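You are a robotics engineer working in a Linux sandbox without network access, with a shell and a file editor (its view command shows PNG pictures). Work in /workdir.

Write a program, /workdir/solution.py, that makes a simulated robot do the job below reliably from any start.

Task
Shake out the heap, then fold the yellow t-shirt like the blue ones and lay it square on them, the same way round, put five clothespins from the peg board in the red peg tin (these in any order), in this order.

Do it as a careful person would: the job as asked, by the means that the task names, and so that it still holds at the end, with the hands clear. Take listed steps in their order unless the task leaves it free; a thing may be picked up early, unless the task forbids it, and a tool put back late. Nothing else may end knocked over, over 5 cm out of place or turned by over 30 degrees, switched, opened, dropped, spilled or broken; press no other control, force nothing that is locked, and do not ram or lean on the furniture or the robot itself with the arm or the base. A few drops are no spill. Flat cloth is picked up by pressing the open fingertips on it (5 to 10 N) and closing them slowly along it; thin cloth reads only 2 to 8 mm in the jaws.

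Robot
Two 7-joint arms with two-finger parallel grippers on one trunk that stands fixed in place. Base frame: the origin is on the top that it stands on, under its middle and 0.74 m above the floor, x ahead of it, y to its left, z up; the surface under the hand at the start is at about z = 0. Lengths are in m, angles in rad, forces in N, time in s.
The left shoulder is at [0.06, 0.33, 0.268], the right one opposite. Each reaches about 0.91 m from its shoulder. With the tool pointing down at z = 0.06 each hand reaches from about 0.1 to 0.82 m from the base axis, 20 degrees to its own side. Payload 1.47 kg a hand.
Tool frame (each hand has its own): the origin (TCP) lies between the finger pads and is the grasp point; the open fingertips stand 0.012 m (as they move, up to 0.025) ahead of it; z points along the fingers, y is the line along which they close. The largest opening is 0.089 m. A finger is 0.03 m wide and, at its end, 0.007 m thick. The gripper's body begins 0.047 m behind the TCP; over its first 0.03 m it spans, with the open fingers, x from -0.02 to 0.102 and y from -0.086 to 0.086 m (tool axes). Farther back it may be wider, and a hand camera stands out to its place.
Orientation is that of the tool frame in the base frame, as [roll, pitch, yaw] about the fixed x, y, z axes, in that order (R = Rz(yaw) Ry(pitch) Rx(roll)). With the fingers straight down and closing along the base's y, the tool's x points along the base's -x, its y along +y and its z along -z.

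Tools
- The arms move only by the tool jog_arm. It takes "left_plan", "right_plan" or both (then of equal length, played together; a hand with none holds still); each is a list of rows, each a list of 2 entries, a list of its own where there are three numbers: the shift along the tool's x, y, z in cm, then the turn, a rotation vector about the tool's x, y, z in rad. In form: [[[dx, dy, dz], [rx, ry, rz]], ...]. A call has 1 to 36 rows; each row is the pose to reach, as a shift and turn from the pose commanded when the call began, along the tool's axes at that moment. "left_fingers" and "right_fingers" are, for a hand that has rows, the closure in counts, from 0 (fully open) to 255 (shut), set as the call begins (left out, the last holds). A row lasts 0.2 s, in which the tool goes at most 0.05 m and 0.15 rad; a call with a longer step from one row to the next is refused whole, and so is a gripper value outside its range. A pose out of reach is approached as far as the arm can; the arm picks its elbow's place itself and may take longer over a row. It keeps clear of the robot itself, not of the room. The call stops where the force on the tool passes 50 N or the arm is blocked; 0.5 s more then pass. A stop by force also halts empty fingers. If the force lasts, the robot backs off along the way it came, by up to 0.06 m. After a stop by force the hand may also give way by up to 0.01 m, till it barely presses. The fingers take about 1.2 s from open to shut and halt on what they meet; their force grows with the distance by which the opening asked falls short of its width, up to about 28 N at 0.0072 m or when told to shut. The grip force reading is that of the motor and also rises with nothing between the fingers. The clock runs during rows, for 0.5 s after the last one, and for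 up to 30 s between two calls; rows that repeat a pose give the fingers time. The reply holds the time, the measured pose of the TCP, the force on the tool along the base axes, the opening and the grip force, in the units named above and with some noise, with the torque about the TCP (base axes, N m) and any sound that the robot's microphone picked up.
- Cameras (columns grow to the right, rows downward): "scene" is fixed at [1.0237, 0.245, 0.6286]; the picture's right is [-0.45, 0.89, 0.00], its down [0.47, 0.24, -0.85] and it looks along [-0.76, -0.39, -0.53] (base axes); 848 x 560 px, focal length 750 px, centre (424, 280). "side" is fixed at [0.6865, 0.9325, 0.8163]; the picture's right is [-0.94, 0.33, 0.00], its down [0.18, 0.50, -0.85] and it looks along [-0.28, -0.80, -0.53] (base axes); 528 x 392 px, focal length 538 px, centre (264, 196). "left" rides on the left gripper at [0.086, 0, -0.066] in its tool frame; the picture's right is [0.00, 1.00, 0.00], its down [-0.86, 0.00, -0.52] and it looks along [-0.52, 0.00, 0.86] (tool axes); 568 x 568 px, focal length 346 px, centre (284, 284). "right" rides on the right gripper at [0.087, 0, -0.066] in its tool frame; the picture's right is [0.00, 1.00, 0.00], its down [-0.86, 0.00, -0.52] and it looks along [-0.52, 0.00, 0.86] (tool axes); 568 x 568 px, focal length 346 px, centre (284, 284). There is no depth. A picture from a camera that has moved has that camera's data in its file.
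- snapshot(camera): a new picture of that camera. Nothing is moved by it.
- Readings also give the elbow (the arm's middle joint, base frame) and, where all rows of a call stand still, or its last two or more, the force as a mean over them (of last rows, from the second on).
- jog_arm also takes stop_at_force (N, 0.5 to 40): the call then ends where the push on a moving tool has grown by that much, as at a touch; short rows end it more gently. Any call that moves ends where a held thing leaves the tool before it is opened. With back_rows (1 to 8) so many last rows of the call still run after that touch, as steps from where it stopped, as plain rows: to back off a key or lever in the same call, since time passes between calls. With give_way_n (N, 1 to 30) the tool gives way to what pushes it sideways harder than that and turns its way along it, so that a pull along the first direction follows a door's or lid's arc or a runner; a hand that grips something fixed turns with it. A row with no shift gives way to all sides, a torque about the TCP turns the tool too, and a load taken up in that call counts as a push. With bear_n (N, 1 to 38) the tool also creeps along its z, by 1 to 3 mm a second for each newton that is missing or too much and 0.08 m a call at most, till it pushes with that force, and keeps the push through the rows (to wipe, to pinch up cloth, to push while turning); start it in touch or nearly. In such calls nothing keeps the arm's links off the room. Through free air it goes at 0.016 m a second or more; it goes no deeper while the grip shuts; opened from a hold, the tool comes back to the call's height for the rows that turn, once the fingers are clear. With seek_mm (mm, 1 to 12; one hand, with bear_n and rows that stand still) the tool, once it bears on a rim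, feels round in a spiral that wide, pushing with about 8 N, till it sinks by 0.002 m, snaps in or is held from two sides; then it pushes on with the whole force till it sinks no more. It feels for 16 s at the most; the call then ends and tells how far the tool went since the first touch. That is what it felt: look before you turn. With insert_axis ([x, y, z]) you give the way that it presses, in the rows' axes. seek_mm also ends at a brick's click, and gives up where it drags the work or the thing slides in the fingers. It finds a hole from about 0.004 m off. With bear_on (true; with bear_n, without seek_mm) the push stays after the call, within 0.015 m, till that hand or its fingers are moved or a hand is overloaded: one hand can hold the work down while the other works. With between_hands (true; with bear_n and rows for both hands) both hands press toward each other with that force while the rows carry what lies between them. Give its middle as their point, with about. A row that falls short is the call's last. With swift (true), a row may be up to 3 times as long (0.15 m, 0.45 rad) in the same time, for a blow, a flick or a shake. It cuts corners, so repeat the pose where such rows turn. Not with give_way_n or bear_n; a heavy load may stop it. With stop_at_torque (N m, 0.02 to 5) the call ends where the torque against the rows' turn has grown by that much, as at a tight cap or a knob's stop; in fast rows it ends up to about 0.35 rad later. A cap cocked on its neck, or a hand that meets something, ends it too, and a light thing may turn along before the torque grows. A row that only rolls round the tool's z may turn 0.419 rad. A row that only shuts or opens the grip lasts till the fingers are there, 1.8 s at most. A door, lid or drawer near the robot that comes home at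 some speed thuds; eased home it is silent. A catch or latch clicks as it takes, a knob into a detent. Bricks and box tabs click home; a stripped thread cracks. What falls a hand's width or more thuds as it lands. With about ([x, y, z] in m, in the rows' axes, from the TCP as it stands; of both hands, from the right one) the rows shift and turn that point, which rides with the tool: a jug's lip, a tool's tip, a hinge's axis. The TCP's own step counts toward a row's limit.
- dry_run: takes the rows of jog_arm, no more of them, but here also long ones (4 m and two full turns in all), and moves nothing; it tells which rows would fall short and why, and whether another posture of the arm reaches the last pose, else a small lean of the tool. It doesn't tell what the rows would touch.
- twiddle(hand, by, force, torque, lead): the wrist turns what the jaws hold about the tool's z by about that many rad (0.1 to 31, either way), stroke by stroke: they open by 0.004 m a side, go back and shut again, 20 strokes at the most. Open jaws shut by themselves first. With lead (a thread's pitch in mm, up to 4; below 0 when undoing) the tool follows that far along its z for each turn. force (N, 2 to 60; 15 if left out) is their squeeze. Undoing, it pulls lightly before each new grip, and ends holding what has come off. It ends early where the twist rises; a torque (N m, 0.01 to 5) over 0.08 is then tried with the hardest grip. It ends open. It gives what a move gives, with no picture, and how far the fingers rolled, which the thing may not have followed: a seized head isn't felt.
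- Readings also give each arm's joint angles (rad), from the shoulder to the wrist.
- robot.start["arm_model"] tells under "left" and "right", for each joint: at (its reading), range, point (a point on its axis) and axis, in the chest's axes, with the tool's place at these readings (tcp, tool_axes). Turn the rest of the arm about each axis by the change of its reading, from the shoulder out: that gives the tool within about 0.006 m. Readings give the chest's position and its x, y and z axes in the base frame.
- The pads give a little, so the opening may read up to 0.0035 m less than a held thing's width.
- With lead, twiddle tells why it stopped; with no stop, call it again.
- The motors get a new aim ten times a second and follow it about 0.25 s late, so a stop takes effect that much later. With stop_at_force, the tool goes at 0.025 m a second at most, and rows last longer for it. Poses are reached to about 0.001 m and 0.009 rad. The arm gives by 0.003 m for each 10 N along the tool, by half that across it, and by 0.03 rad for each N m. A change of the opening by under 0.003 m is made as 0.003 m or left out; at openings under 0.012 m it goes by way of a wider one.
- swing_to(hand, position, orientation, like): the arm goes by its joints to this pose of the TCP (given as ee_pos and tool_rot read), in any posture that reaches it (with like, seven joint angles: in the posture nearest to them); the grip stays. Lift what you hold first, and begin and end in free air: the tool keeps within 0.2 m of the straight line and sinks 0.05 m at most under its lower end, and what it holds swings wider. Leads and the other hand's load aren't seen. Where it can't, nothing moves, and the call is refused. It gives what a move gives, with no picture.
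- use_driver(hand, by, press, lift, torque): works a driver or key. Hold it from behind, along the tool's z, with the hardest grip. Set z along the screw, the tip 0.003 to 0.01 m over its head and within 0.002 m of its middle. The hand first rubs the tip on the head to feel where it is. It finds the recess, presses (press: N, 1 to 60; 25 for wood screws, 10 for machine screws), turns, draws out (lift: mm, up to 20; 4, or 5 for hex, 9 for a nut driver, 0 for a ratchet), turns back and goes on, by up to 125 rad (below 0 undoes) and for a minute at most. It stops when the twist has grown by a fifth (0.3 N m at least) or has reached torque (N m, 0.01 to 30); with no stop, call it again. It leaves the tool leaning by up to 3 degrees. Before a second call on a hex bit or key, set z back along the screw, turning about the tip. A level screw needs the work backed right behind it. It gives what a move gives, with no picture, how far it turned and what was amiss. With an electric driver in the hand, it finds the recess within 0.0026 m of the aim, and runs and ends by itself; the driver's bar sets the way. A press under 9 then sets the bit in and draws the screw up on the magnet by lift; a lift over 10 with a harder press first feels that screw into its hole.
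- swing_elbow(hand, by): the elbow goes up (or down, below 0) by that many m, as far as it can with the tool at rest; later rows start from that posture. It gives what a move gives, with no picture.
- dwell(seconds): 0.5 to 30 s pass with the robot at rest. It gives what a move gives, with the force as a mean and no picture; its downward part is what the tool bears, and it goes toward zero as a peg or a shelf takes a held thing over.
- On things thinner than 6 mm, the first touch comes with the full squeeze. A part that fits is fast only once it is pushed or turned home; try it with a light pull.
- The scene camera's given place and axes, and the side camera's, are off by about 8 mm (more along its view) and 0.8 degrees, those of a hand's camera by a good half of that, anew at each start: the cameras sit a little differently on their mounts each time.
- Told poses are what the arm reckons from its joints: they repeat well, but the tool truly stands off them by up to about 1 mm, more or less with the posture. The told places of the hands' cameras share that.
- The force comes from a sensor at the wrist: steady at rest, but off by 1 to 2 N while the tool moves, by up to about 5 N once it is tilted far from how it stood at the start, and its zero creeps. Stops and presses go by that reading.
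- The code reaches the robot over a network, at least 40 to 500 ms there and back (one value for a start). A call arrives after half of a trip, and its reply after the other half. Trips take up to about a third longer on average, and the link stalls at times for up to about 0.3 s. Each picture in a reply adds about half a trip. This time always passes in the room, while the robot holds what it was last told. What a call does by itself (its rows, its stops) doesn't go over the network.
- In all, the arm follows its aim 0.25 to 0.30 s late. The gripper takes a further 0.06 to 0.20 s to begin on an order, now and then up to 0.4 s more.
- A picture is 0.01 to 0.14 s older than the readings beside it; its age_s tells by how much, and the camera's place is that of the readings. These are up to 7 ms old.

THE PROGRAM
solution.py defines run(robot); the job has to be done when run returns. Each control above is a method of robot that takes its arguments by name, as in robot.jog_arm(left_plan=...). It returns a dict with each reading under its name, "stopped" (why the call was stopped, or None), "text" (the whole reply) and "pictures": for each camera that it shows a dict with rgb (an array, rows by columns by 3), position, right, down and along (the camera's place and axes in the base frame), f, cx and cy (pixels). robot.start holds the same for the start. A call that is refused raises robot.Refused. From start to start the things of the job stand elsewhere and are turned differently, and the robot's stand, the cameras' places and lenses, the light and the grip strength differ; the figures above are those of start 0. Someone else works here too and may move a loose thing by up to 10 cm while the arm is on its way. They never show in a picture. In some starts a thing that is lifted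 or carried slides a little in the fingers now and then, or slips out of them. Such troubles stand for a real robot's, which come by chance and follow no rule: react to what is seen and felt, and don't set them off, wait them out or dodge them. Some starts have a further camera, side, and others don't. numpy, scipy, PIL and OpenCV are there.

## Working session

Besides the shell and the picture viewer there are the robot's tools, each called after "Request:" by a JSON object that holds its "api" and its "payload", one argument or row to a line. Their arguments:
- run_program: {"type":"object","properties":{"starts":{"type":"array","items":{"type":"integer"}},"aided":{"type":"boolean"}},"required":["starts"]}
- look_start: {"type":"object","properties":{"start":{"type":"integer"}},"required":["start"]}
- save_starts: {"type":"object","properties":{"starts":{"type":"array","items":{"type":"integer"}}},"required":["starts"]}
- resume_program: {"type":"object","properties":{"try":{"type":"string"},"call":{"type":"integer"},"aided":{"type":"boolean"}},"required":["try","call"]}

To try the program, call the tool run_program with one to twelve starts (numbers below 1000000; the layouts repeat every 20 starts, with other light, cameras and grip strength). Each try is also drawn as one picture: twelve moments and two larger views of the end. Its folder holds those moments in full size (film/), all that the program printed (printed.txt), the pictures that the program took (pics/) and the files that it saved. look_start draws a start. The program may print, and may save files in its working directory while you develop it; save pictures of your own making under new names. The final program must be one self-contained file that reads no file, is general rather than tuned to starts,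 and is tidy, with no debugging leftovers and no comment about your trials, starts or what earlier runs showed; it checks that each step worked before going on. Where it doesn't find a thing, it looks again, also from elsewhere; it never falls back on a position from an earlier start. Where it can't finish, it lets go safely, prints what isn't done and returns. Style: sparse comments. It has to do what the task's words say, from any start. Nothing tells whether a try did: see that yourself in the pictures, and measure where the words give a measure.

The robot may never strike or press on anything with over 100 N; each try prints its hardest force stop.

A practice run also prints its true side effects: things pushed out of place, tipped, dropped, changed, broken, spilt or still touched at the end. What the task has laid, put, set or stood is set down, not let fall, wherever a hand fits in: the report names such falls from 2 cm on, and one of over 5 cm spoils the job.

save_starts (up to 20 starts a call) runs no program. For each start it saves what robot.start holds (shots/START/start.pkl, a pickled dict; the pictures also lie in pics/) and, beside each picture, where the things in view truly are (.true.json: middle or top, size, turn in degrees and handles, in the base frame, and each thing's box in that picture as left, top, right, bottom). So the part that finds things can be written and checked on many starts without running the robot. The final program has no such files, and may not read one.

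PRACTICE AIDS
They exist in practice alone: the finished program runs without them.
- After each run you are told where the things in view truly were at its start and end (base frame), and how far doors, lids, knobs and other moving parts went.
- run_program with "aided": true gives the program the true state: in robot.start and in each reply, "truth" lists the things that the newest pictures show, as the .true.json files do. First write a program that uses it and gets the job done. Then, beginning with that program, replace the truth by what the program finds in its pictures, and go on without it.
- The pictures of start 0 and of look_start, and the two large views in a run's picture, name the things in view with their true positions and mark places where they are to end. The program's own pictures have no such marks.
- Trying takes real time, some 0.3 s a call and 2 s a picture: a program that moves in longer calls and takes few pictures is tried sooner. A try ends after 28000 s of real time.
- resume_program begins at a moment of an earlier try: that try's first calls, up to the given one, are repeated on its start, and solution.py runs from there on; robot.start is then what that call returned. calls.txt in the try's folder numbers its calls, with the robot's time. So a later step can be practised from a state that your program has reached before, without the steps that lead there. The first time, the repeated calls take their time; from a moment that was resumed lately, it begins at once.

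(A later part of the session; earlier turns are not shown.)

```bash
cd /workdir; python3 -c "
import pickle, numpy as np, cv2
def P(i,c): return pickle.load(open(f'shots/{i}/start.pkl','rb'))['pictures'][c]['rgb']
a=P(13,'left');b=P(6,'left');c=P(9,'left')
cv2.imwrite('tmp/a.png',np.hstack([a,b,c])[...,::-1])
def crop(i,c,x,y,w,h): return cv2.resize(P(i,c)[y:y+h,x:x+w],(800,600),interpolation=cv2.INTER_CUBIC)
g=np.vstack([np.hstack([crop(12,'scene',648,180,200,150),crop(10,'scene',560,140,200,150)]),np.hstack([crop(2,'scene',500,80,200,150),crop(3,'scene',582,320,266,200)])])
cv2.imwrite('tmp/b.png',g[...,::-1])
"; cat shots/13/pics/000_side.true.json
```

```text
{"time_s": 0.0, "things": [{"name": "yellow t-shirt", "centre": [0.549, 0.137, 0.032], "corners": [[0.649, 0.207, 0.003], [0.602, 0.237, 0.003], [0.432, 0.089, 0.008], [0.505, 0.038, 0.002]], "top_z": 0.111, "own_corners": [[0.545, 0.216, 0.001], [0.553, 0.144, 0.001], [0.451, 0.087, 0.001], [0.626, 0.192, 0.001]], "lies_open": 0.21, "neck": [0.526, 0.052, 0.006], "box": [187, 161, 263, 246]}, {"name": "clothespin", "centre": [0.66, -0.238, 0.016], "size": [0.096, 0.016, 0.016], "yaw": 4.0, "tilt": 0, "foot_top_z": [0.008, 0.024], "box": [396, 231, 421, 265]}, {"name": "peg tin", "top": [0.327, -0.104, 0.004], "size": [0.144, 0.104], "yaw": 78.0}, {"name": "clothespin", "centre": [0.672, -0.284, 0.016], "size": [0.096, 0.016, 0.016], "yaw": 11.0, "tilt": 0, "foot_top_z": [0.008, 0.024], "box": [424, 236, 443, 273]}, {"name": "clothespin", "centre": [0.651, -0.097, 0.016], "size": [0.096, 0.016, 0.016], "yaw": -177.0, "tilt": 0, "foot_top_z": [0.008, 0.024], "box": [330, 207, 358, 238]}, {"name": "clothespin", "centre": [0.66, -0.191, 0.016], "size": [0.096, 0.016, 0.016], "yaw": -172.0, "tilt": 0, "foot_top_z":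 [0.008, 0.024], "box": [375, 221, 398, 255]}, {"name": "clothespin", "centre": [0.651, -0.144, 0.016], "size": [0.096, 0.016, 0.016], "yaw": 9.0, "tilt": 0, "foot_top_z": [0.008, 0.024], "box": [352, 216, 375, 249]}, {"name": "washing tub", "centre": [0.329, -0.314, 0.035], "size": [0.27, 0.17, 0.07], "yaw": -1.0, "tilt": 0, "foot_top_z": [0.0, 0.07], "box": [286, 286, 440, 392]}, {"name": "red peg tin", "centre": [0.327, -0.104, 0.025], "size": [0.15, 0.11, 0.05], "yaw": 78.0, "tilt": 0, "foot_top_z": [0.0, 0.05], "box": [199, 269, 301, 367]}, {"name": "folded blue t-shirt", "centre": [0.486, 0.487, 0.031], "size": [0.189, 0.229, 0.021], "yaw": 81.0, "tilt": 0, "foot_top_z": [0.021, 0.042], "box": [43, 133, 151, 192]}, {"name": "peg board", "centre": [0.658, -0.191, 0.004], "size": [0.13, 0.24, 0.008], "yaw": 7.0, "tilt": 0, "foot_top_z": [0.0, 0.008], "box": [318, 207, 454, 286]}, {"name": "folded blue t-shirt", "centre": [0.489, 0.5, 0.01], "size": [0.189, 0.229, 0.021], "yaw": 78.0, "tilt": 0, "foot_top_z": [-0.002, 0.022], "box": [46, 160, 153, 197]}]}
```

View /workdir/tmp/a.png

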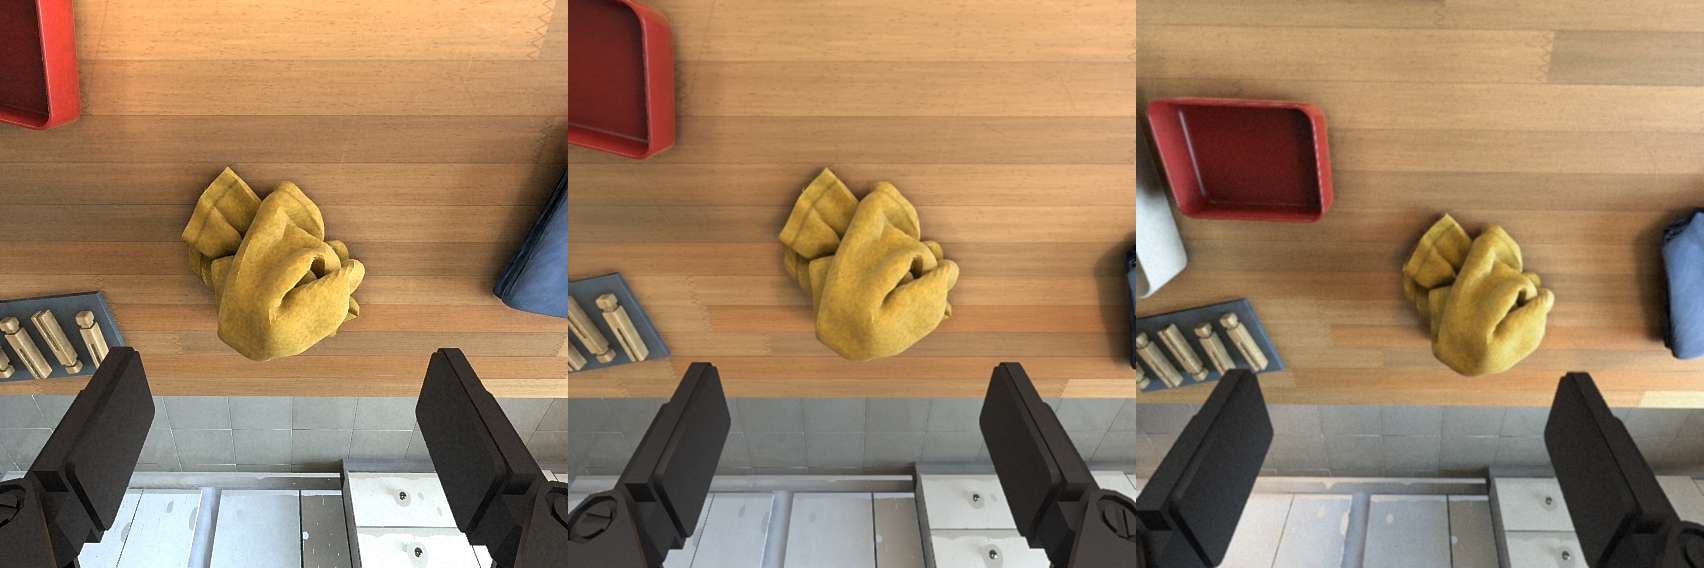

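View /workdir/tmp/b.png

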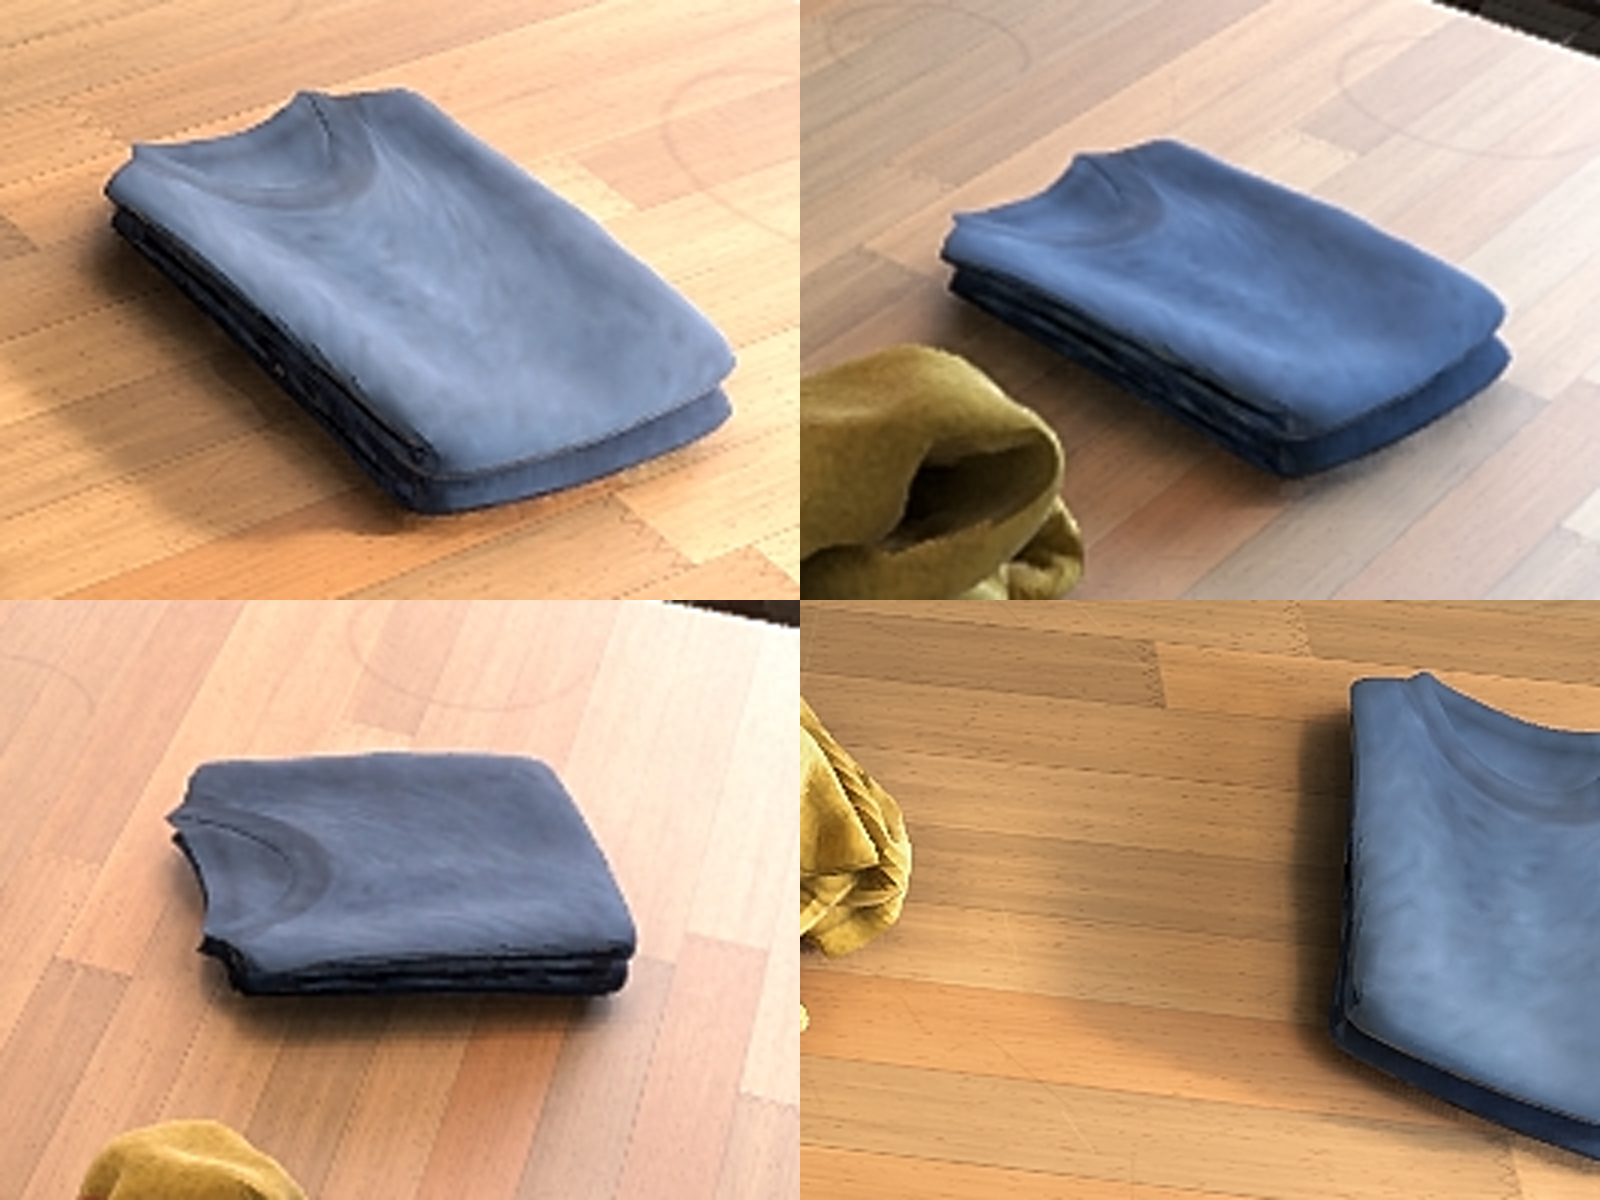

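Request:
{"api": "look_start", "payload": {
  "start": 13
}}

```text
time_s: 0.0
left_ee_pos: [0.439, 0.1465, 0.2854]
left_tool_rot: [3.141, 0.0, -3.141]
left_wrist_force: [0.0, 0.0, 0.0]
left_moment: [0.0, 0.0, 0.0]
left_opening: 0.0888
left_grasp_force: 0.0
left_joint angles: [0.7, -0.197, -0.229, 2.08, -0.047, 1.255, -2.651]
left_elbow: [0.0621, 0.344, 0.5649]
right_ee_pos: [0.3778, -0.2667, 0.3405]
right_tool_rot: [-3.142, 0.0, 3.14]
right_wrist_force: [0.0, 0.0, 0.0]
right_moment: [0.0, 0.0, 0.0]
right_opening: 0.0888
right_grasp_force: 0.0
right_joint angles: [1.279, -0.787, -0.705, 2.171, -0.478, 1.616, -2.426]
right_elbow: [0.0408, -0.511, 0.5029]
chest position: [0.0002, 0.0, 0.268]
chest axes: [[1.0, -0.0002, 0.0], [0.0002, 1.0, 0.0], [0.0, 0.0, 1.0]]
pictures: runs/002_start13/pics/000_scene.png, runs/002_start13/pics/000_right.png, runs/002_start13/pics/000_left.png, runs/002_start13/pics/000_side.png
```

View /workdir/runs/002_start13/pics/000_scene.png

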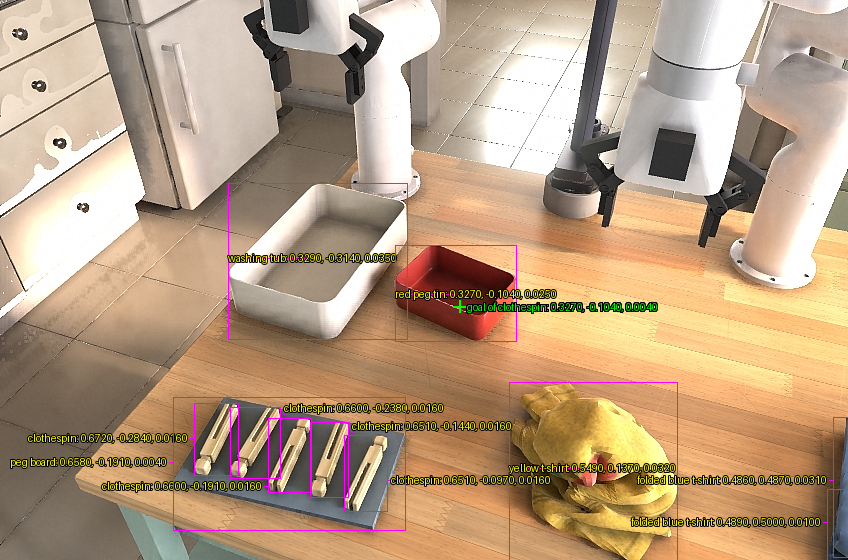

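View /workdir/runs/002_start13/pics/000_side.png

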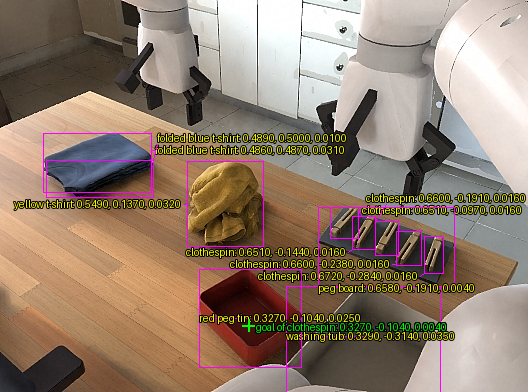

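```bash
mkdir -p /workdir/dev && cd /workdir/dev && cat > base.py <<'EOF'
import time
import numpy as np
import cv2
from scipy.spatial.transform import Rotation as Rot

DOWN = np.diag([-1.0, 1.0, -1.0])
HANDS = ("left", "right")


def rz(a):
    return Rot.from_rotvec([0, 0, a]).as_matrix()


def ry(a):
    return Rot.from_rotvec([0, a, 0]).as_matrix()


def rx(a):
    return Rot.from_rotvec([a, 0, 0]).as_matrix()


def down(yaw=0.0, pitch=0.0, roll=0.0):
    """Fingers down; pitch > 0 swings them toward the heading given by yaw."""
    return rz(yaw) @ ry(-pitch) @ rx(roll) @ DOWN


class Bot:
    def __init__(self, robot):
        self.robot = robot
        self.last = robot.start
        self.cmd = {h: self.pose(h) for h in HANDS}
        self.grip = {h: None for h in HANDS}

    def pose(self, h):
        r = self.last
        return np.array(r[h + "_ee_pos"], float), Rot.from_euler("xyz", r[h + "_tool_rot"]).as_matrix()

    def opening(self, h):
        return self.last[h + "_opening"]

    def force(self, h):
        return np.array(self.last[h + "_wrist_force"], float)

    def sync(self):
        for h in HANDS:
            self.cmd[h] = self.pose(h)

    def play(self, paths, fingers=None, **kw):
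        """paths: hand -> list of absolute (position, rotation), one for each row."""
        n = max(len(p) for p in paths.values())
        for s in range(0, n, 36):
            args = dict(kw)
            for h, path in paths.items():
                path = (list(path) + [path[-1]] * (n - len(path)))[s:s + 36]
                p0, R0 = self.cmd[h]
                args[h + "_plan"] = [[(R0.T @ (p - p0) * 100).tolist(), Rot.from_matrix(R0.T @ R).as_rotvec().tolist()] for p, R in path]
                self.cmd[h] = path[-1]
                if fingers and h in fingers and s == 0:
                    args[h + "_fingers"] = int(fingers[h])
            self.last = self.robot.jog_arm(**args)
            for h in paths:
                p, R = self.pose(h)
                if self.last["stopped"] or "bear_n" in kw or np.linalg.norm(p - self.cmd[h][0]) > 0.006:
                    self.cmd[h] = (p, R)
            if self.last["stopped"]:
                break
        return self.last

    def go(self, left=None, right=None, step=0.045, turn=0.14, fingers=None, hold=0, **kw):
        goals = {h: g for h, g in (("left", left), ("right", right)) if g is not None}
        goals = {h: (np.array(g[0], float), self.cmd[h][1] if g[1] is None else g[1]) for h, g in goals.items()}
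        n = 1
        for h, (p, R) in goals.items():
            p0, R0 = self.cmd[h]
            n = max(n, np.linalg.norm(p - p0) / step, Rot.from_matrix(R0.T @ R).magnitude() / turn)
        n = int(np.ceil(n))
        paths = {}
        for h, (p, R) in goals.items():
            p0, R0 = self.cmd[h]
            rv = Rot.from_matrix(R0.T @ R).as_rotvec()
            paths[h] = [(p0 + (p - p0) * k / n, R0 @ Rot.from_rotvec(rv * k / n).as_matrix()) for k in range(1, n + 1)]
            paths[h] += [paths[h][-1]] * hold
        return self.play(paths, fingers, **kw)

    def move(self, h, p, R=None, **kw):
        return self.go(**{h: (p, R)}, **kw)

    def fingers(self, h, counts, rows=1, **kw):
        return self.play({h: [self.cmd[h]] * rows}, {h: counts}, **kw)

    def snap(self, cam):
        r = self.robot.snapshot(camera=cam)
        self.seen = r
        return r["pictures"][cam]
EOF
cat > e1.py <<'EOF'
def run(robot):
    import os, sys
    print(os.getcwd(), sys.version, os.path.exists('/workdir/dev/base.py'), os.cpu_count())
    b = Bot(robot)
    t0 = time.time()
    def rep(tag):
        print('##', tag, round(time.time() - t0, 1), list(b.last.get('pictures', {})))
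        print(b.last['text'])
        print([t for t in b.last.get('truth', []) if 'yellow' in t['name']])
    print(robot.start['truth'])
    print([m for m in dir(robot) if not m.startswith('_')])
    b.move('left', [0.5, 0.47, 0.25], down()); rep('pile')
    p = b.snap('left'); print(b.seen.keys(), b.seen['text'])
    b.move('left', [0.53, 0.14, 0.2], down()); rep('over')
    b.move('left', [0.53, 0.14, 0.07], down(), step=0.03); rep('down')
    b.fingers('left', 255); rep('shut')
    b.go(left=([0.5, 0.14, 0.6], down()), right=([0.3, -0.35, 0.35], down(np.pi/2*0.8, 0.9))); rep('up')
    b.snap('right'); b.snap('scene'); b.snap('side'); rep('snap')
    p = b.cmd['left'][0]
    path = [(p + [0, 0, dz], down()) for dz in (-0.1, 0, -0.1, 0, -0.1, 0, 0, 0)]
    b.play({'left': path}, swift=True); rep('shake')
    b.snap('right'); b.snap('scene'); rep('snap')
EOF
cat base.py e1.py > ../solution.py
```

```text
(no output)
```

Request:
{"api": "run_program", "payload": {
  "starts": [12],
  "aided": true
}}

```text
start 12: the program ran to its end; ended at 21 s after 12 calls; force stops 0; side effects: child tee is still touched; picture: runs/003_start12/film.png
truly, at the start (base frame, m): yellow t-shirt middle [0.549, 0.137, 0.032], its own corners (two of the hem, then the upper outer ends) [[0.545, 0.216, 0.001], [0.553, 0.144, 0.001], [0.451, 0.087, 0.001], [0.626, 0.192, 0.001]], the middle of its top edge [0.526, 0.052, 0.006], 21% lying open; clothespin middle [0.646, -0.127, 0.016], turned 166.0 degrees; peg tin top [0.348, -0.125, 0.004], turned 94.0 degrees; clothespin middle [0.632, -0.172, 0.016], turned -8.0 degrees; clothespin middle [0.612, -0.312, 0.016], turned -6.0 degrees; clothespin middle [0.613, -0.264, 0.016], turned -13.0 degrees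; clothespin middle [0.628, -0.219, 0.016], turned 171.0 degrees; washing tub middle [0.368, -0.312, 0.035], turned -1.0 degrees; red peg tin middle [0.348, -0.125, 0.025], turned 94.0 degrees; peg board middle [0.626, -0.219, 0.004], turned -10.0 degrees
truly, at the end (base frame, m): yellow t-shirt middle [0.52, 0.147, 0.432], its own corners (two of the hem, then the upper outer ends) [[0.519, 0.182, 0.365], [0.529, 0.148, 0.417], [0.461, 0.113, 0.344], [0.533, 0.205, 0.283]], the middle of its top edge [0.528, 0.095, 0.344], 12% lying open; clothespin middle [0.646, -0.127, 0.016], turned 166.0 degrees; peg tin top [0.348, -0.125, 0.004], turned 94.0 degrees; clothespin middle [0.632, -0.172, 0.016], turned -8.0 degrees; clothespin middle [0.612, -0.312, 0.016], turned -6.0 degrees; clothespin middle [0.613, -0.264, 0.016], turned -13.0 degrees; clothespin middle [0.628, -0.219, 0.016], turned 171.0 degrees; washing tub middle [0.368, -0.312, 0.035], turned -1.0 degrees; red peg tin middle [0.348, -0.125, 0.025], turned 94.0 degrees
4], [0.531, 0.206, 0.284]], 'lies_open': 0.12, 'neck': [0.527, 0.088, 0.348]}]
## shake 118.3 []
time_s: 21.1
left_ee_pos: [0.5029, 0.1407, 0.5221]
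left_tool_rot: [-3.138, 0.0, 3.14]
left_wrist_force: [-0.1, -0.2, -0.5]
left_mean force: [-0.11, 0.82, 0.09]
left_moment: [0.03, 0.0, -0.01]
left_opening: 0.0104
left_grasp_force: 26.5
left_joint angles: [3.061, -0.588, -1.754, 0.572, -0.792, 2.267, -2.45]
left_elbow: [0.2338, 0.2921, 0.5061]
right_ee_pos: [0.305, -0.3457, 0.3482]
right_tool_rot: [3.074, 0.831, -2.03]
right_wrist_force: [0.1, 0.2, -0.4]
right_mean force: [0.21, 0.24, -0.25]
right_moment: [0.03, -0.01, 0.0]
right_opening: 0.0888
right_grasp_force: 0.1
right_joint angles: [3.053, -2.016, 0.66, 2.302, -0.85, 2.812, -2.368]
right_elbow: [0.3379, -0.3871, 0.179]
left joints allow a turn about the tool's z of: [0.698, -5.411]
chest position: [-0.0001, 0.0001, 0.2681]
chest axes: [[1.0, 0.0, 0.0], [0.0, 1.0, 0.0], [0.0, 0.0, 1.0]]
[{'name': 'yellow t-shirt', 'centre': [0.518, 0.146, 0.432], 'corners': [[0.602, 0.166, 0.319], [0.48, 0.212, 0.366], [0.428, 0.163, 0.417], [0.519, 0.074, 0.403]], 'top_z': 0.547, 'own_corners': [[0.517, 0.181, 0.365], [0.528, 0.148, 0.417], [0.46, 0.112, 0.345], [0.524, 0.199, 0.283]], 'lies_open': 0.12, 'neck': [0.526, 0.092, 0.345]}]
## snap 122.3 []
time_s: 21.1
left_ee_pos: [0.5029, 0.1407, 0.5221]
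left_tool_rot: [-3.138, 0.0, 3.14]
left_wrist_force: [-0.1, -0.2, -0.5]
left_mean force: [-0.11, 0.82, 0.09]
left_moment: [0.03, 0.0, -0.01]
left_opening: 0.0104
left_grasp_force: 26.5
left_joint angles: [3.061, -0.588, -1.754, 0.572, -0.792, 2.267, -2.45]
left_elbow: [0.2338, 0.2921, 0.5061]
right_ee_pos: [0.305, -0.3457, 0.3482]
right_tool_rot: [3.074, 0.831, -2.03]
right_wrist_force: [0.1, 0.2, -0.4]
right_mean force: [0.21, 0.24, -0.25]
right_moment: [0.03, -0.01, 0.0]
right_opening: 0.0888
right_grasp_force: 0.1
right_joint angles: [3.053, -2.016, 0.66, 2.302, -0.85, 2.812, -2.368]
right_elbow: [0.3379, -0.3871, 0.179]
left joints allow a turn about the tool's z of: [0.698, -5.411]
chest position: [-0.0001, 0.0001, 0.2681]
chest axes: [[1.0, 0.0, 0.0], [0.0, 1.0, 0.0], [0.0, 0.0, 1.0]]
[{'name': 'yellow t-shirt', 'centre': [0.518, 0.146, 0.432], 'corners': [[0.602, 0.166, 0.319], [0.48, 0.212, 0.366], [0.428, 0.163, 0.417], [0.519, 0.074, 0.403]], 'top_z': 0.547, 'own_corners': [[0.517, 0.181, 0.365], [0.528, 0.148, 0.417], [0.46, 0.112, 0.345], [0.524, 0.199, 0.283]], 'lies_open': 0.12, 'neck': [0.526, 0.092, 0.345]}]
```

```bash
cd /workdir/runs/003_start12; ls -R . | head -60; cat calls.txt; grep -E '^##|time_s|workdir|tmp|jog|dict_keys' printed.txt; head -c 3000 printed.txt
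```

```text
.:
calls.txt
film
film.png
pics
printed.txt
solution.py

./film:
00_0s.png
01_6s.png
02_6s.png
03_12s.png
04_12s.png
05_16s.png
06_16s.png
07_21s.png
08_21s.png
09_21s.png
10_21s.png
11_21s.png

./pics:
000_left.json
000_left.png
000_right.json
000_right.png
000_scene.json
000_scene.png
000_side.json
000_side.png
002_left.json
002_left.png
009_right.json
009_right.png
010_scene.json
010_scene.png
011_side.json
011_side.png
013_right.json
013_right.png
015_scene.json
015_scene.png
1 3.6 s jog_arm
2 3.7 s snapshot
3 5.9 s jog_arm
4 8.3 s jog_arm
5 11.7 s jog_arm
6 16.0 s jog_arm
7 16.1 s snapshot
8 16.2 s snapshot
9 16.3 s snapshot
10 21.1 s jog_arm
11 21.2 s snapshot
12 21.3 s snapshot
/workdir/runs/003_start12 3.13.15 (main, Aug  5 2026, 12:25:43) [GCC 15.3.0] True 2
## pile 2.6 []
time_s: 3.6
dict_keys(['stopped', 'text', 'taken', 'truth', 'pictures']) taken
## over 5.8 []
time_s: 5.9
## down 13.8 []
time_s: 8.3
## shut 37.7 []
time_s: 11.7
## up 74.9 []
time_s: 16.0
## snap 81.8 []
time_s: 16.0
## shake 118.3 []
time_s: 21.1
## snap 122.3 []
time_s: 21.1
/workdir/runs/003_start12 3.13.15 (main, Aug  5 2026, 12:25:43) [GCC 15.3.0] True 2
[{'name': 'yellow t-shirt', 'centre': [0.549, 0.137, 0.032], 'corners': [[0.649, 0.207, 0.003], [0.602, 0.237, 0.003], [0.432, 0.089, 0.008], [0.505, 0.038, 0.002]], 'top_z': 0.111, 'own_corners': [[0.545, 0.216, 0.001], [0.553, 0.144, 0.001], [0.451, 0.087, 0.001], [0.626, 0.192, 0.001]], 'lies_open': 0.21, 'neck': [0.526, 0.052, 0.006]}, {'name': 'clothespin', 'centre': [0.646, -0.127, 0.016], 'size': [0.096, 0.016, 0.016], 'yaw': 166.0, 'tilt': 0, 'foot_top_z': [0.008, 0.024]}, {'name': 'peg tin', 'top': [0.348, -0.125, 0.004], 'size': [0.144, 0.104], 'yaw': 94.0}, {'name': 'clothespin', 'centre': [0.632, -0.172, 0.016],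 'size': [0.096, 0.016, 0.016], 'yaw': -8.0, 'tilt': 0, 'foot_top_z': [0.008, 0.024]}, {'name': 'clothespin', 'centre': [0.612, -0.312, 0.016], 'size': [0.096, 0.016, 0.016], 'yaw': -6.0, 'tilt': 0, 'foot_top_z': [0.008, 0.024]}, {'name': 'clothespin', 'centre': [0.613, -0.264, 0.016], 'size': [0.096, 0.016, 0.016], 'yaw': -13.0, 'tilt': 0, 'foot_top_z': [0.008, 0.024]}, {'name': 'clothespin', 'centre': [0.628, -0.219, 0.016], 'size': [0.096, 0.016, 0.016], 'yaw': 171.0, 'tilt': 0, 'foot_top_z': [0.008, 0.024]}, {'name': 'washing tub', 'centre': [0.368, -0.312, 0.035], 'size': [0.27, 0.17, 0.07], 'yaw': -1.0, 'tilt': 0, 'foot_top_z': [0.0, 0.07]}, {'name': 'red peg tin', 'centre': [0.348, -0.125, 0.025], 'size': [0.15, 0.11, 0.05], 'yaw': 94.0, 'tilt': 0, 'foot_top_z': [0.0, 0.05]}, {'name': 'peg board', 'centre': [0.626, -0.219, 0.004], 'size': [0.13, 0.24, 0.008], 'yaw': -10.0, 'tilt': 0, 'foot_top_z': [0.0, 0.008]}]
['Refused', 'start']
## pile 2.6 []
time_s: 3.6
left_ee_pos: [0.4997, 0.4692, 0.2509]
left_tool_rot: [3.142, 0.0, 3.14]
left_wrist_force: [0.0, -0.1, 0.0]
left_moment: [0.0, 0.0, -0.01]
left_opening: 0.0888
left_grasp_force: 0.1
left_joint angles: [1.293, -0.482, -1.391, 1.997, -0.497, 1.276, -3.063]
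left_elbow: [0.0751, 0.4669, 0.532]
right_ee_pos: [0.3548, -0.2971, 0.3312]
right_tool_rot: [3.14, 0.0, 3.141]
right_wrist_force: [0.0, 0.0, 0.0]
right_moment: [0.0, 0.0, 0.0]
right_opening: 0.0888
right_grasp_force: 0.2
right_joint angles: [1.218, -0.918, -0.674, 2.258, -0.52, 1.665, -2.429]
right_elbow: [0.019, -0.5368, 0.4781]
left joints allow a turn about the tool's z of: [0.349, -6.283]
chest position: [-0.0001, 0.0001, 0.2681]
chest axes: [[1.0, 0.0, 0.0], [0.0, 1.0, 0.0], [0.0, 0.0, 1.0]]
[{'name': 'yellow t-shirt', 'centre': [0.549, 0.137, 0.032], 'corners': [[0.649, 0.207, 0.003], [0.602, 0.237, 0.003], [0.432, 0.089, 0.008], [0.505, 0.038, 0.002]], 'top_z': 0.111, 'own_corners': [[0.545, 0.216, 0.001], [0.553, 0.144, 0.001], [0.451, 0.087, 0.001], [0.626, 0.192, 0.001]], 'lies_open': 0.21, 'neck': [0.526, 0.052, 0.006]}]
dict_keys(['stopped', 'text', 'taken', 'truth', 'pictures']) taken
## over 5.8 []
time_s: 5.9
left_ee_pos: [0.5301, 0.1387, 0.2003]
left_tool_rot: [3.138, -0.002, -3.141]
left_wrist_force: [-0.1, -0.2, 0.1]
```

View /workdir/runs/003_start12/film.png

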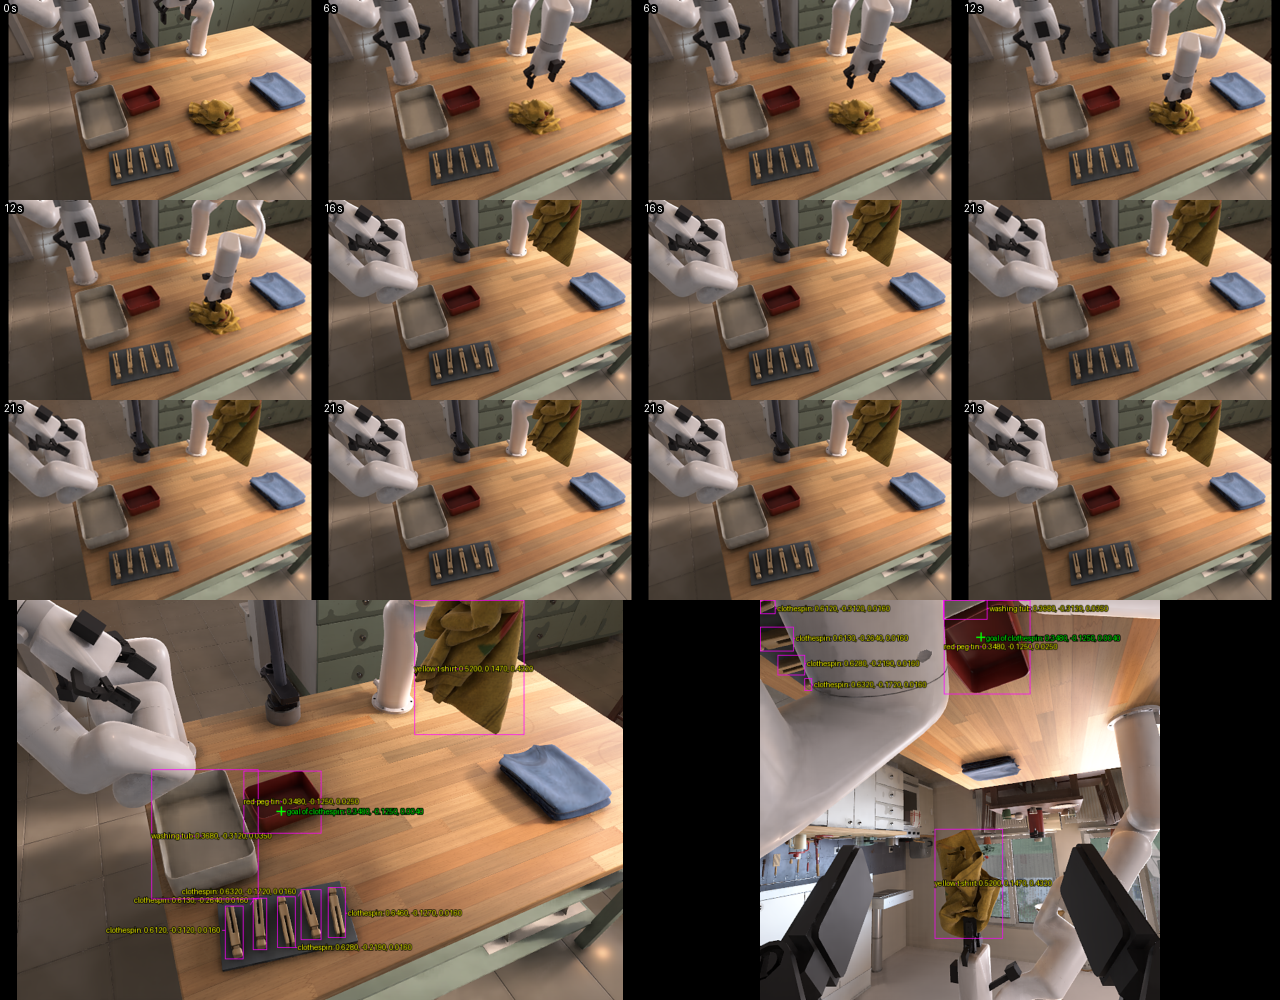

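```bash
which gcc g++ cc clang tcc rustc go; python3 -m pip list 2>/dev/null; lscpu | grep -E 'Model name|Flags' | cut -c1-600; cd /workdir; python3 -c "
import cv2,numpy as np
d='runs/003_start12/pics/'
a=[cv2.imread(d+n) for n in ('002_left.png','009_right.png','013_right.png')]
a[1]=a[1][::-1,::-1];a[2]=a[2][::-1,::-1]
b=cv2.imread(d+'015_scene.png')[:280,450:734]; b=cv2.resize(b,(568,568))
cv2.imwrite('tmp/a.png',np.vstack([np.hstack(a[:2]),np.hstack([a[2],b])]))
"; grep -E 'left_(ee_pos|opening|wrist|joint an)|^##' runs/003_start12/printed.txt
```

```text
## pile 2.6 []
left_ee_pos: [0.4997, 0.4692, 0.2509]
left_wrist_force: [0.0, -0.1, 0.0]
left_opening: 0.0888
left_joint angles: [1.293, -0.482, -1.391, 1.997, -0.497, 1.276, -3.063]
## over 5.8 []
left_ee_pos: [0.5301, 0.1387, 0.2003]
left_wrist_force: [-0.1, -0.2, 0.1]
left_opening: 0.0888
left_joint angles: [2.379, -0.464, -1.824, 1.913, -0.494, 1.157, -2.4]
## down 13.8 []
left_ee_pos: [0.5294, 0.1405, 0.0707]
left_wrist_force: [-0.1, 0.2, 0.0]
left_opening: 0.0888
left_joint angles: [2.559, -0.639, -2.089, 2.042, -0.728, 0.892, -2.262]
## shut 37.7 []
left_ee_pos: [0.5295, 0.1405, 0.0702]
left_wrist_force: [0.0, 0.0, 0.5]
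left_opening: 0.0104
left_joint angles: [2.557, -0.642, -2.089, 2.042, -0.731, 0.892, -2.26]
## up 74.9 []
left_ee_pos: [0.5032, 0.1411, 0.5218]
left_wrist_force: [0.0, 0.0, -0.9]
left_opening: 0.0104
left_joint angles: [3.063, -0.597, -1.724, 0.572, -0.824, 2.276, -2.445]
## snap 81.8 []
left_ee_pos: [0.5032, 0.1411, 0.5218]
left_wrist_force: [0.0, 0.0, -0.9]
left_opening: 0.0104
left_joint angles: [3.063, -0.597, -1.724, 0.572, -0.824, 2.276, -2.445]
## shake 118.3 []
left_ee_pos: [0.5029, 0.1407, 0.5221]
left_wrist_force: [-0.1, -0.2, -0.5]
left_opening: 0.0104
left_joint angles: [3.061, -0.588, -1.754, 0.572, -0.792, 2.267, -2.45]
## snap 122.3 []
left_ee_pos: [0.5029, 0.1407, 0.5221]
left_wrist_force: [-0.1, -0.2, -0.5]
left_opening: 0.0104
left_joint angles: [3.061, -0.588, -1.754, 0.572, -0.792, 2.267, -2.45]which: no gcc in (/usr/local/sbin:/usr/local/bin:/usr/sbin:/usr/bin:/sbin:/bin)
which: no g++ in (/usr/local/sbin:/usr/local/bin:/usr/sbin:/usr/bin:/sbin:/bin)
which: no cc in (/usr/local/sbin:/usr/local/bin:/usr/sbin:/usr/bin:/sbin:/bin)
which: no clang in (/usr/local/sbin:/usr/local/bin:/usr/sbin:/usr/bin:/sbin:/bin)
which: no tcc in (/usr/local/sbin:/usr/local/bin:/usr/sbin:/usr/bin:/sbin:/bin)
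which: no rustc in (/usr/local/sbin:/usr/local/bin:/usr/sbin:/usr/bin:/sbin:/bin)
which: no go in (/usr/local/sbin:/usr/local/bin:/usr/sbin:/usr/bin:/sbin:/bin)
bash: lscpu: command not found
```

View /workdir/tmp/a.png

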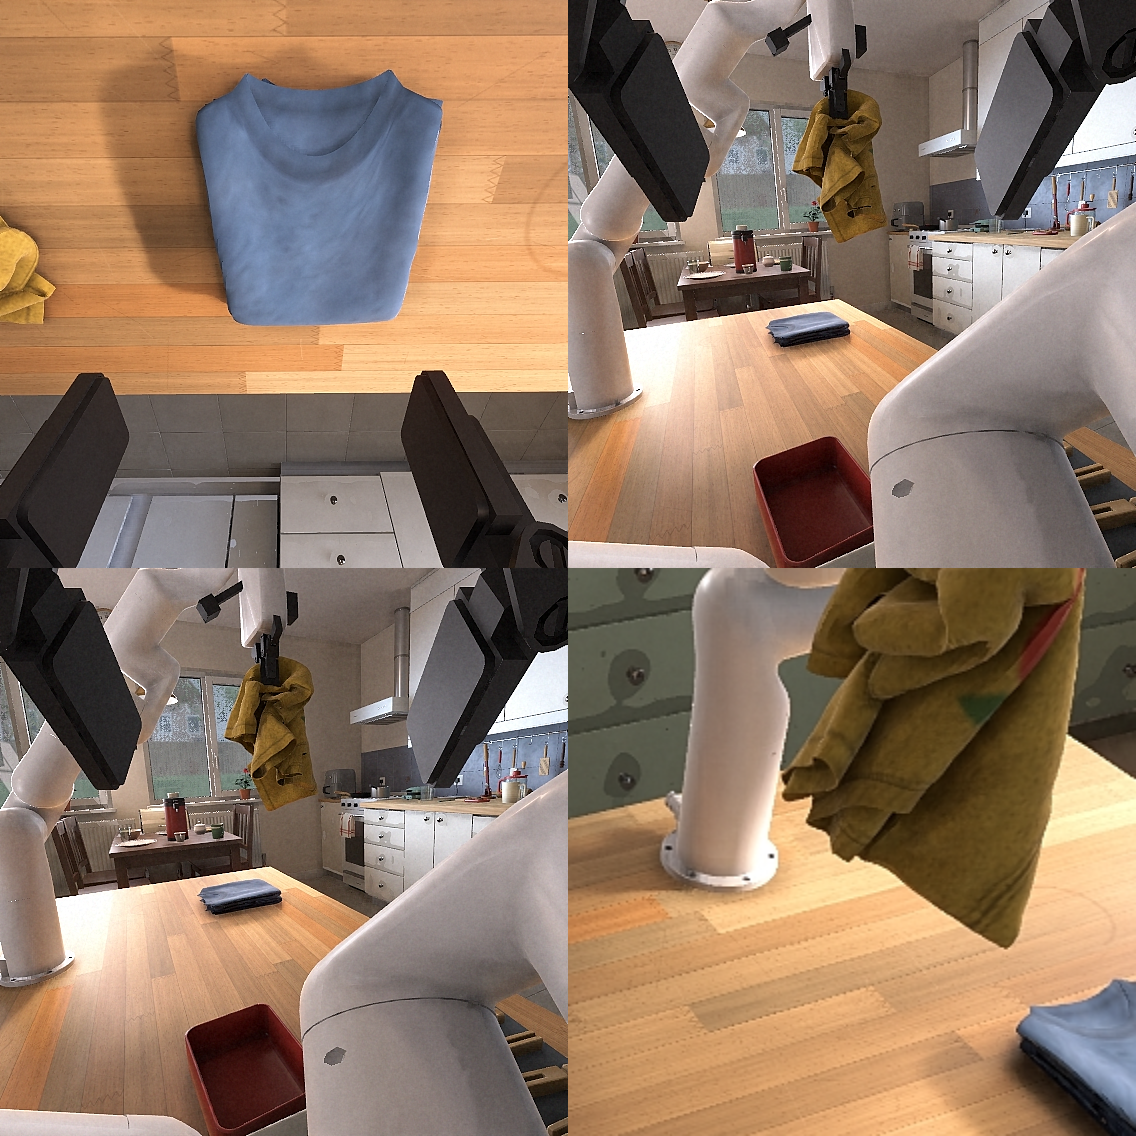

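```bash
cd /workdir/dev && cat > kin.py <<'EOF'
class Arm:
    """Forward and inverse kinematics from the robot's own arm model."""

    def __init__(self, start, h):
        m = start["arm_model"][h]
        C, c = np.array(start["chest axes"]).T, np.array(start["chest position"])
        self.at = np.array(m["at"])
        self.lo, self.hi = np.array(m["range"]).T
        self.pts = np.array(m["point"]) @ C.T + c
        self.axes = np.array(m["axis"]) @ C.T
        self.axes /= np.linalg.norm(self.axes, axis=1)[:, None]
        self.tcp = C @ m["tcp"] + c
        self.R = Rot.from_matrix(C @ np.array(m["tool_axes"]).T).as_matrix()
        self.K = [np.cross(np.eye(3), a) for a in self.axes]

    def fk(self, q):
        R, t, pts, axes = np.eye(3), np.zeros(3), [], []
        for p, a, K, d in zip(self.pts, self.axes, self.K, q - self.at):
            pts.append(R @ p + t)
            axes.append(R @ a)
            Q = np.eye(3) + np.sin(d) * K + (1 - np.cos(d)) * K @ K
            t = t + R @ (p - Q @ p)
            R = R @ Q
        return R @ self.tcp + t, R @ self.R, np.array(pts), np.array(axes)

    def ik(self, p, R, q, rest=None, iters=40):
        q = np.array(q, float)
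        for _ in range(iters):
            p0, R0, pts, axes = self.fk(q)
            e = np.r_[p - p0, 0.3 * Rot.from_matrix(R @ R0.T).as_rotvec()]
            J = np.vstack([np.cross(axes, p - pts).T, 0.3 * axes.T])
            Ji = J.T @ np.linalg.inv(J @ J.T + 1e-4 * np.eye(6))
            dq = Ji @ e
            if rest is not None:
                dq += 0.5 * (np.eye(7) - Ji @ J) @ (np.array([0, 0, 1, 0, 0.2, 0, 0]) * (rest - q))
            q = np.clip(q + dq / max(1, np.abs(dq).max() / 0.4), self.lo + 0.03, self.hi - 0.03)
            if np.abs(dq).max() < 2e-3:
                break
        return q, np.linalg.norm(e)
EOF
cat > t.py <<'EOF'
exec(open('/workdir/dev/base.py').read()); exec(open('/workdir/dev/kin.py').read())
import pickle
np.set_printoptions(precision=3,suppress=True,linewidth=200)
s=pickle.load(open('/workdir/shots/12/start.pkl','rb'))
A={h:Arm(s,h) for h in HANDS}
print(A['left'].fk(np.array([3.063, -0.597, -1.724, 0.572, -0.824, 2.276, -2.445]))[:2])
for h in HANDS:
    p,R,pts,ax=A[h].fk(np.zeros(7)); print(h,p,R,pts,ax,sep='\n')
for i in range(20):
    s=pickle.load(open(f'/workdir/shots/{i}/start.pkl','rb')); print(i,np.array(s['left_joint angles']),np.array(s['right_joint angles']),np.array(s['left_tool_rot']),np.array(s['right_tool_rot']))
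EOF
python3 t.py
```

```text
(array([0.503, 0.141, 0.522]), array([[-1.   ,  0.001,  0.003],
       [ 0.001,  1.   ,  0.003],
       [-0.003,  0.003, -1.   ]]))
left
[-0.041  0.33   1.151]
[[-1.  0.  0.]
 [-0. -1. -0.]
 [ 0. -0.  1.]]
[[ 0.06   0.33   0.268]
 [ 0.06   0.33   0.268]
 [ 0.06   0.33   0.561]
 [ 0.112  0.33   0.561]
 [ 0.035  0.33   0.904]
 [ 0.035  0.33   0.904]
 [-0.041  0.33   1.001]]
[[ 0.  0. -1.]
 [ 0.  1.  0.]
 [ 0.  0. -1.]
 [ 0.  1. -0.]
 [-0. -0. -1.]
 [ 0.  1. -0.]
 [-0.  0. -1.]]
right
[-0.041 -0.33   1.151]
[[-1. -0. -0.]
 [ 0. -1.  0.]
 [-0.  0.  1.]]
[[ 0.06  -0.33   0.268]
 [ 0.06  -0.33   0.268]
 [ 0.06  -0.33   0.561]
 [ 0.112 -0.33   0.561]
 [ 0.035 -0.33   0.904]
 [ 0.035 -0.33   0.904]
 [-0.041 -0.33   1.001]]
[[ 0.  0.  1.]
 [ 0.  1.  0.]
 [-0.  0.  1.]
 [ 0.  1. -0.]
 [-0. -0.  1.]
 [ 0.  1. -0.]
 [-0.  0.  1.]]
0 [ 0.19   0.318  0.45   1.522 -0.143  1.335 -2.487] [ 1.257 -0.815 -0.712  2.234 -0.496  1.581 -2.428] [3.14  0.001 3.141] [ 3.142  0.    -3.14 ]
1 [ 0.7   -0.161  0.003  2.063  0.     1.241 -2.442] [-0.929 -0.258 -0.056  1.925 -0.014  1.475  2.159] [3.142 0.    3.14 ] [-3.141  0.    -3.142]
2 [ 1.07  -0.419 -0.405  2.168 -0.164  1.365 -2.414] [ 1.093 -0.576 -0.428  2.119 -0.227  1.557 -2.41 ] [ 3.141 -0.002  3.14 ] [ 3.141  0.    -3.141]
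3 [ 0.67  -0.298 -0.044  1.995 -0.012  1.445 -2.512] [ 1.33  -0.688 -0.747  2.128 -0.447  1.559 -2.424] [ 3.141  0.    -3.141] [-3.14  0.    3.14]
4 [ 0.81  -0.204 -0.115  1.946 -0.024  1.398 -2.442] [ 1.258 -0.812 -0.712  2.229 -0.494  1.583 -2.426] [-3.142  0.     3.14 ] [3.14  0.001 3.141]
5 [ 0.651 -0.241 -0.002  1.888  0.     1.494 -2.492] [ 1.307 -0.85  -0.67   2.103 -0.494  1.742 -2.414] [3.142 0.    3.14 ] [ 3.141  0.002 -3.137]
6 [ 0.475 -0.117  0.03   2.007  0.003  1.25  -2.639] [ 1.136 -0.785 -0.817  2.321 -0.546  1.442 -2.574] [-3.141  0.    -3.141] [-3.141  0.    -3.142]
7 [ 0.833 -0.248 -0.161  2.133 -0.042  1.255 -2.454] [ 1.269 -0.801 -0.696  2.175 -0.48   1.628 -2.431] [3.14 0.   3.14] [-3.141  0.     3.142]
8 [ 0.651 -0.26  -0.005  2.047 -0.002  1.353 -2.496] [ 1.292 -0.806 -0.681  2.108 -0.475  1.698 -2.426] [-3.14   0.002  3.14 ] [ 3.14   0.    -3.142]
9 [ 0.567 -0.178  0.119  1.937  0.023  1.381 -2.463] [-1.255 -0.323  1.031  2.047  0.288  1.278  2.808] [ 3.141  0.    -3.142] [-3.141  0.     3.14 ]
10 [ 0.702 -0.168 -0.218  2.087 -0.038  1.218 -2.641] [ 1.265 -0.819 -0.682  2.159 -0.482  1.663 -2.433] [-3.142  0.    -3.141] [-3.142  0.     3.142]
11 [ 0.897 -0.141 -0.384  2.065 -0.056  1.21  -2.604] [ 1.333 -0.668 -0.836  2.307 -0.49   1.351 -2.407] [-3.142  0.     3.141] [3.141 0.    3.141]
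12 [ 0.7   -0.298  0.117  1.932  0.035  1.508 -2.334] [ 1.218 -0.918 -0.674  2.258 -0.52   1.665 -2.429] [3.142 0.    3.14 ] [3.14  0.    3.141]
13 [ 0.7   -0.197 -0.229  2.08  -0.047  1.255 -2.651] [ 1.279 -0.787 -0.705  2.171 -0.478  1.616 -2.426] [ 3.141  0.    -3.141] [-3.142  0.     3.14 ]
14 [ 0.503 -0.024  0.066  1.943  0.002  1.225 -2.576] [-1.009 -0.157  0.733  2.039  0.11   1.222  2.82 ] [3.142 0.    3.141] [ 3.141 -0.001 -3.14 ]
15 [ 0.723 -0.309  0.093  1.934  0.028  1.517 -2.332] [ 1.199 -0.935 -0.672  2.288 -0.527  1.655 -2.433] [ 3.14   0.    -3.142] [-3.141  0.    -3.141]
16 [ 0.737 -0.243 -0.073  1.934 -0.017  1.45  -2.473] [ 1.194 -0.525 -0.946  2.152 -0.431  1.337 -2.717] [ 3.141  0.    -3.141] [3.14  0.002 3.142]
17 [ 0.555 -0.129  0.161  2.005  0.021  1.265 -2.435] [-1.175 -0.438  0.84   2.183  0.337  1.278  2.658] [-3.142  0.    -3.142] [-3.141  0.    -3.142]
18 [ 0.339  0.031  0.173  1.768 -0.005  1.342 -2.628] [ 1.279 -0.939 -0.665  2.187 -0.531  1.749 -2.4  ] [-3.141  0.     3.142] [ 3.142  0.    -3.142]
19 [ 0.817 -0.23  -0.133  2.004 -0.031  1.368 -2.449] [ 1.468 -0.866 -0.92   2.169 -0.649  1.585 -2.389] [-3.141  0.    -3.141] [3.139 0.002 3.14 ]
```

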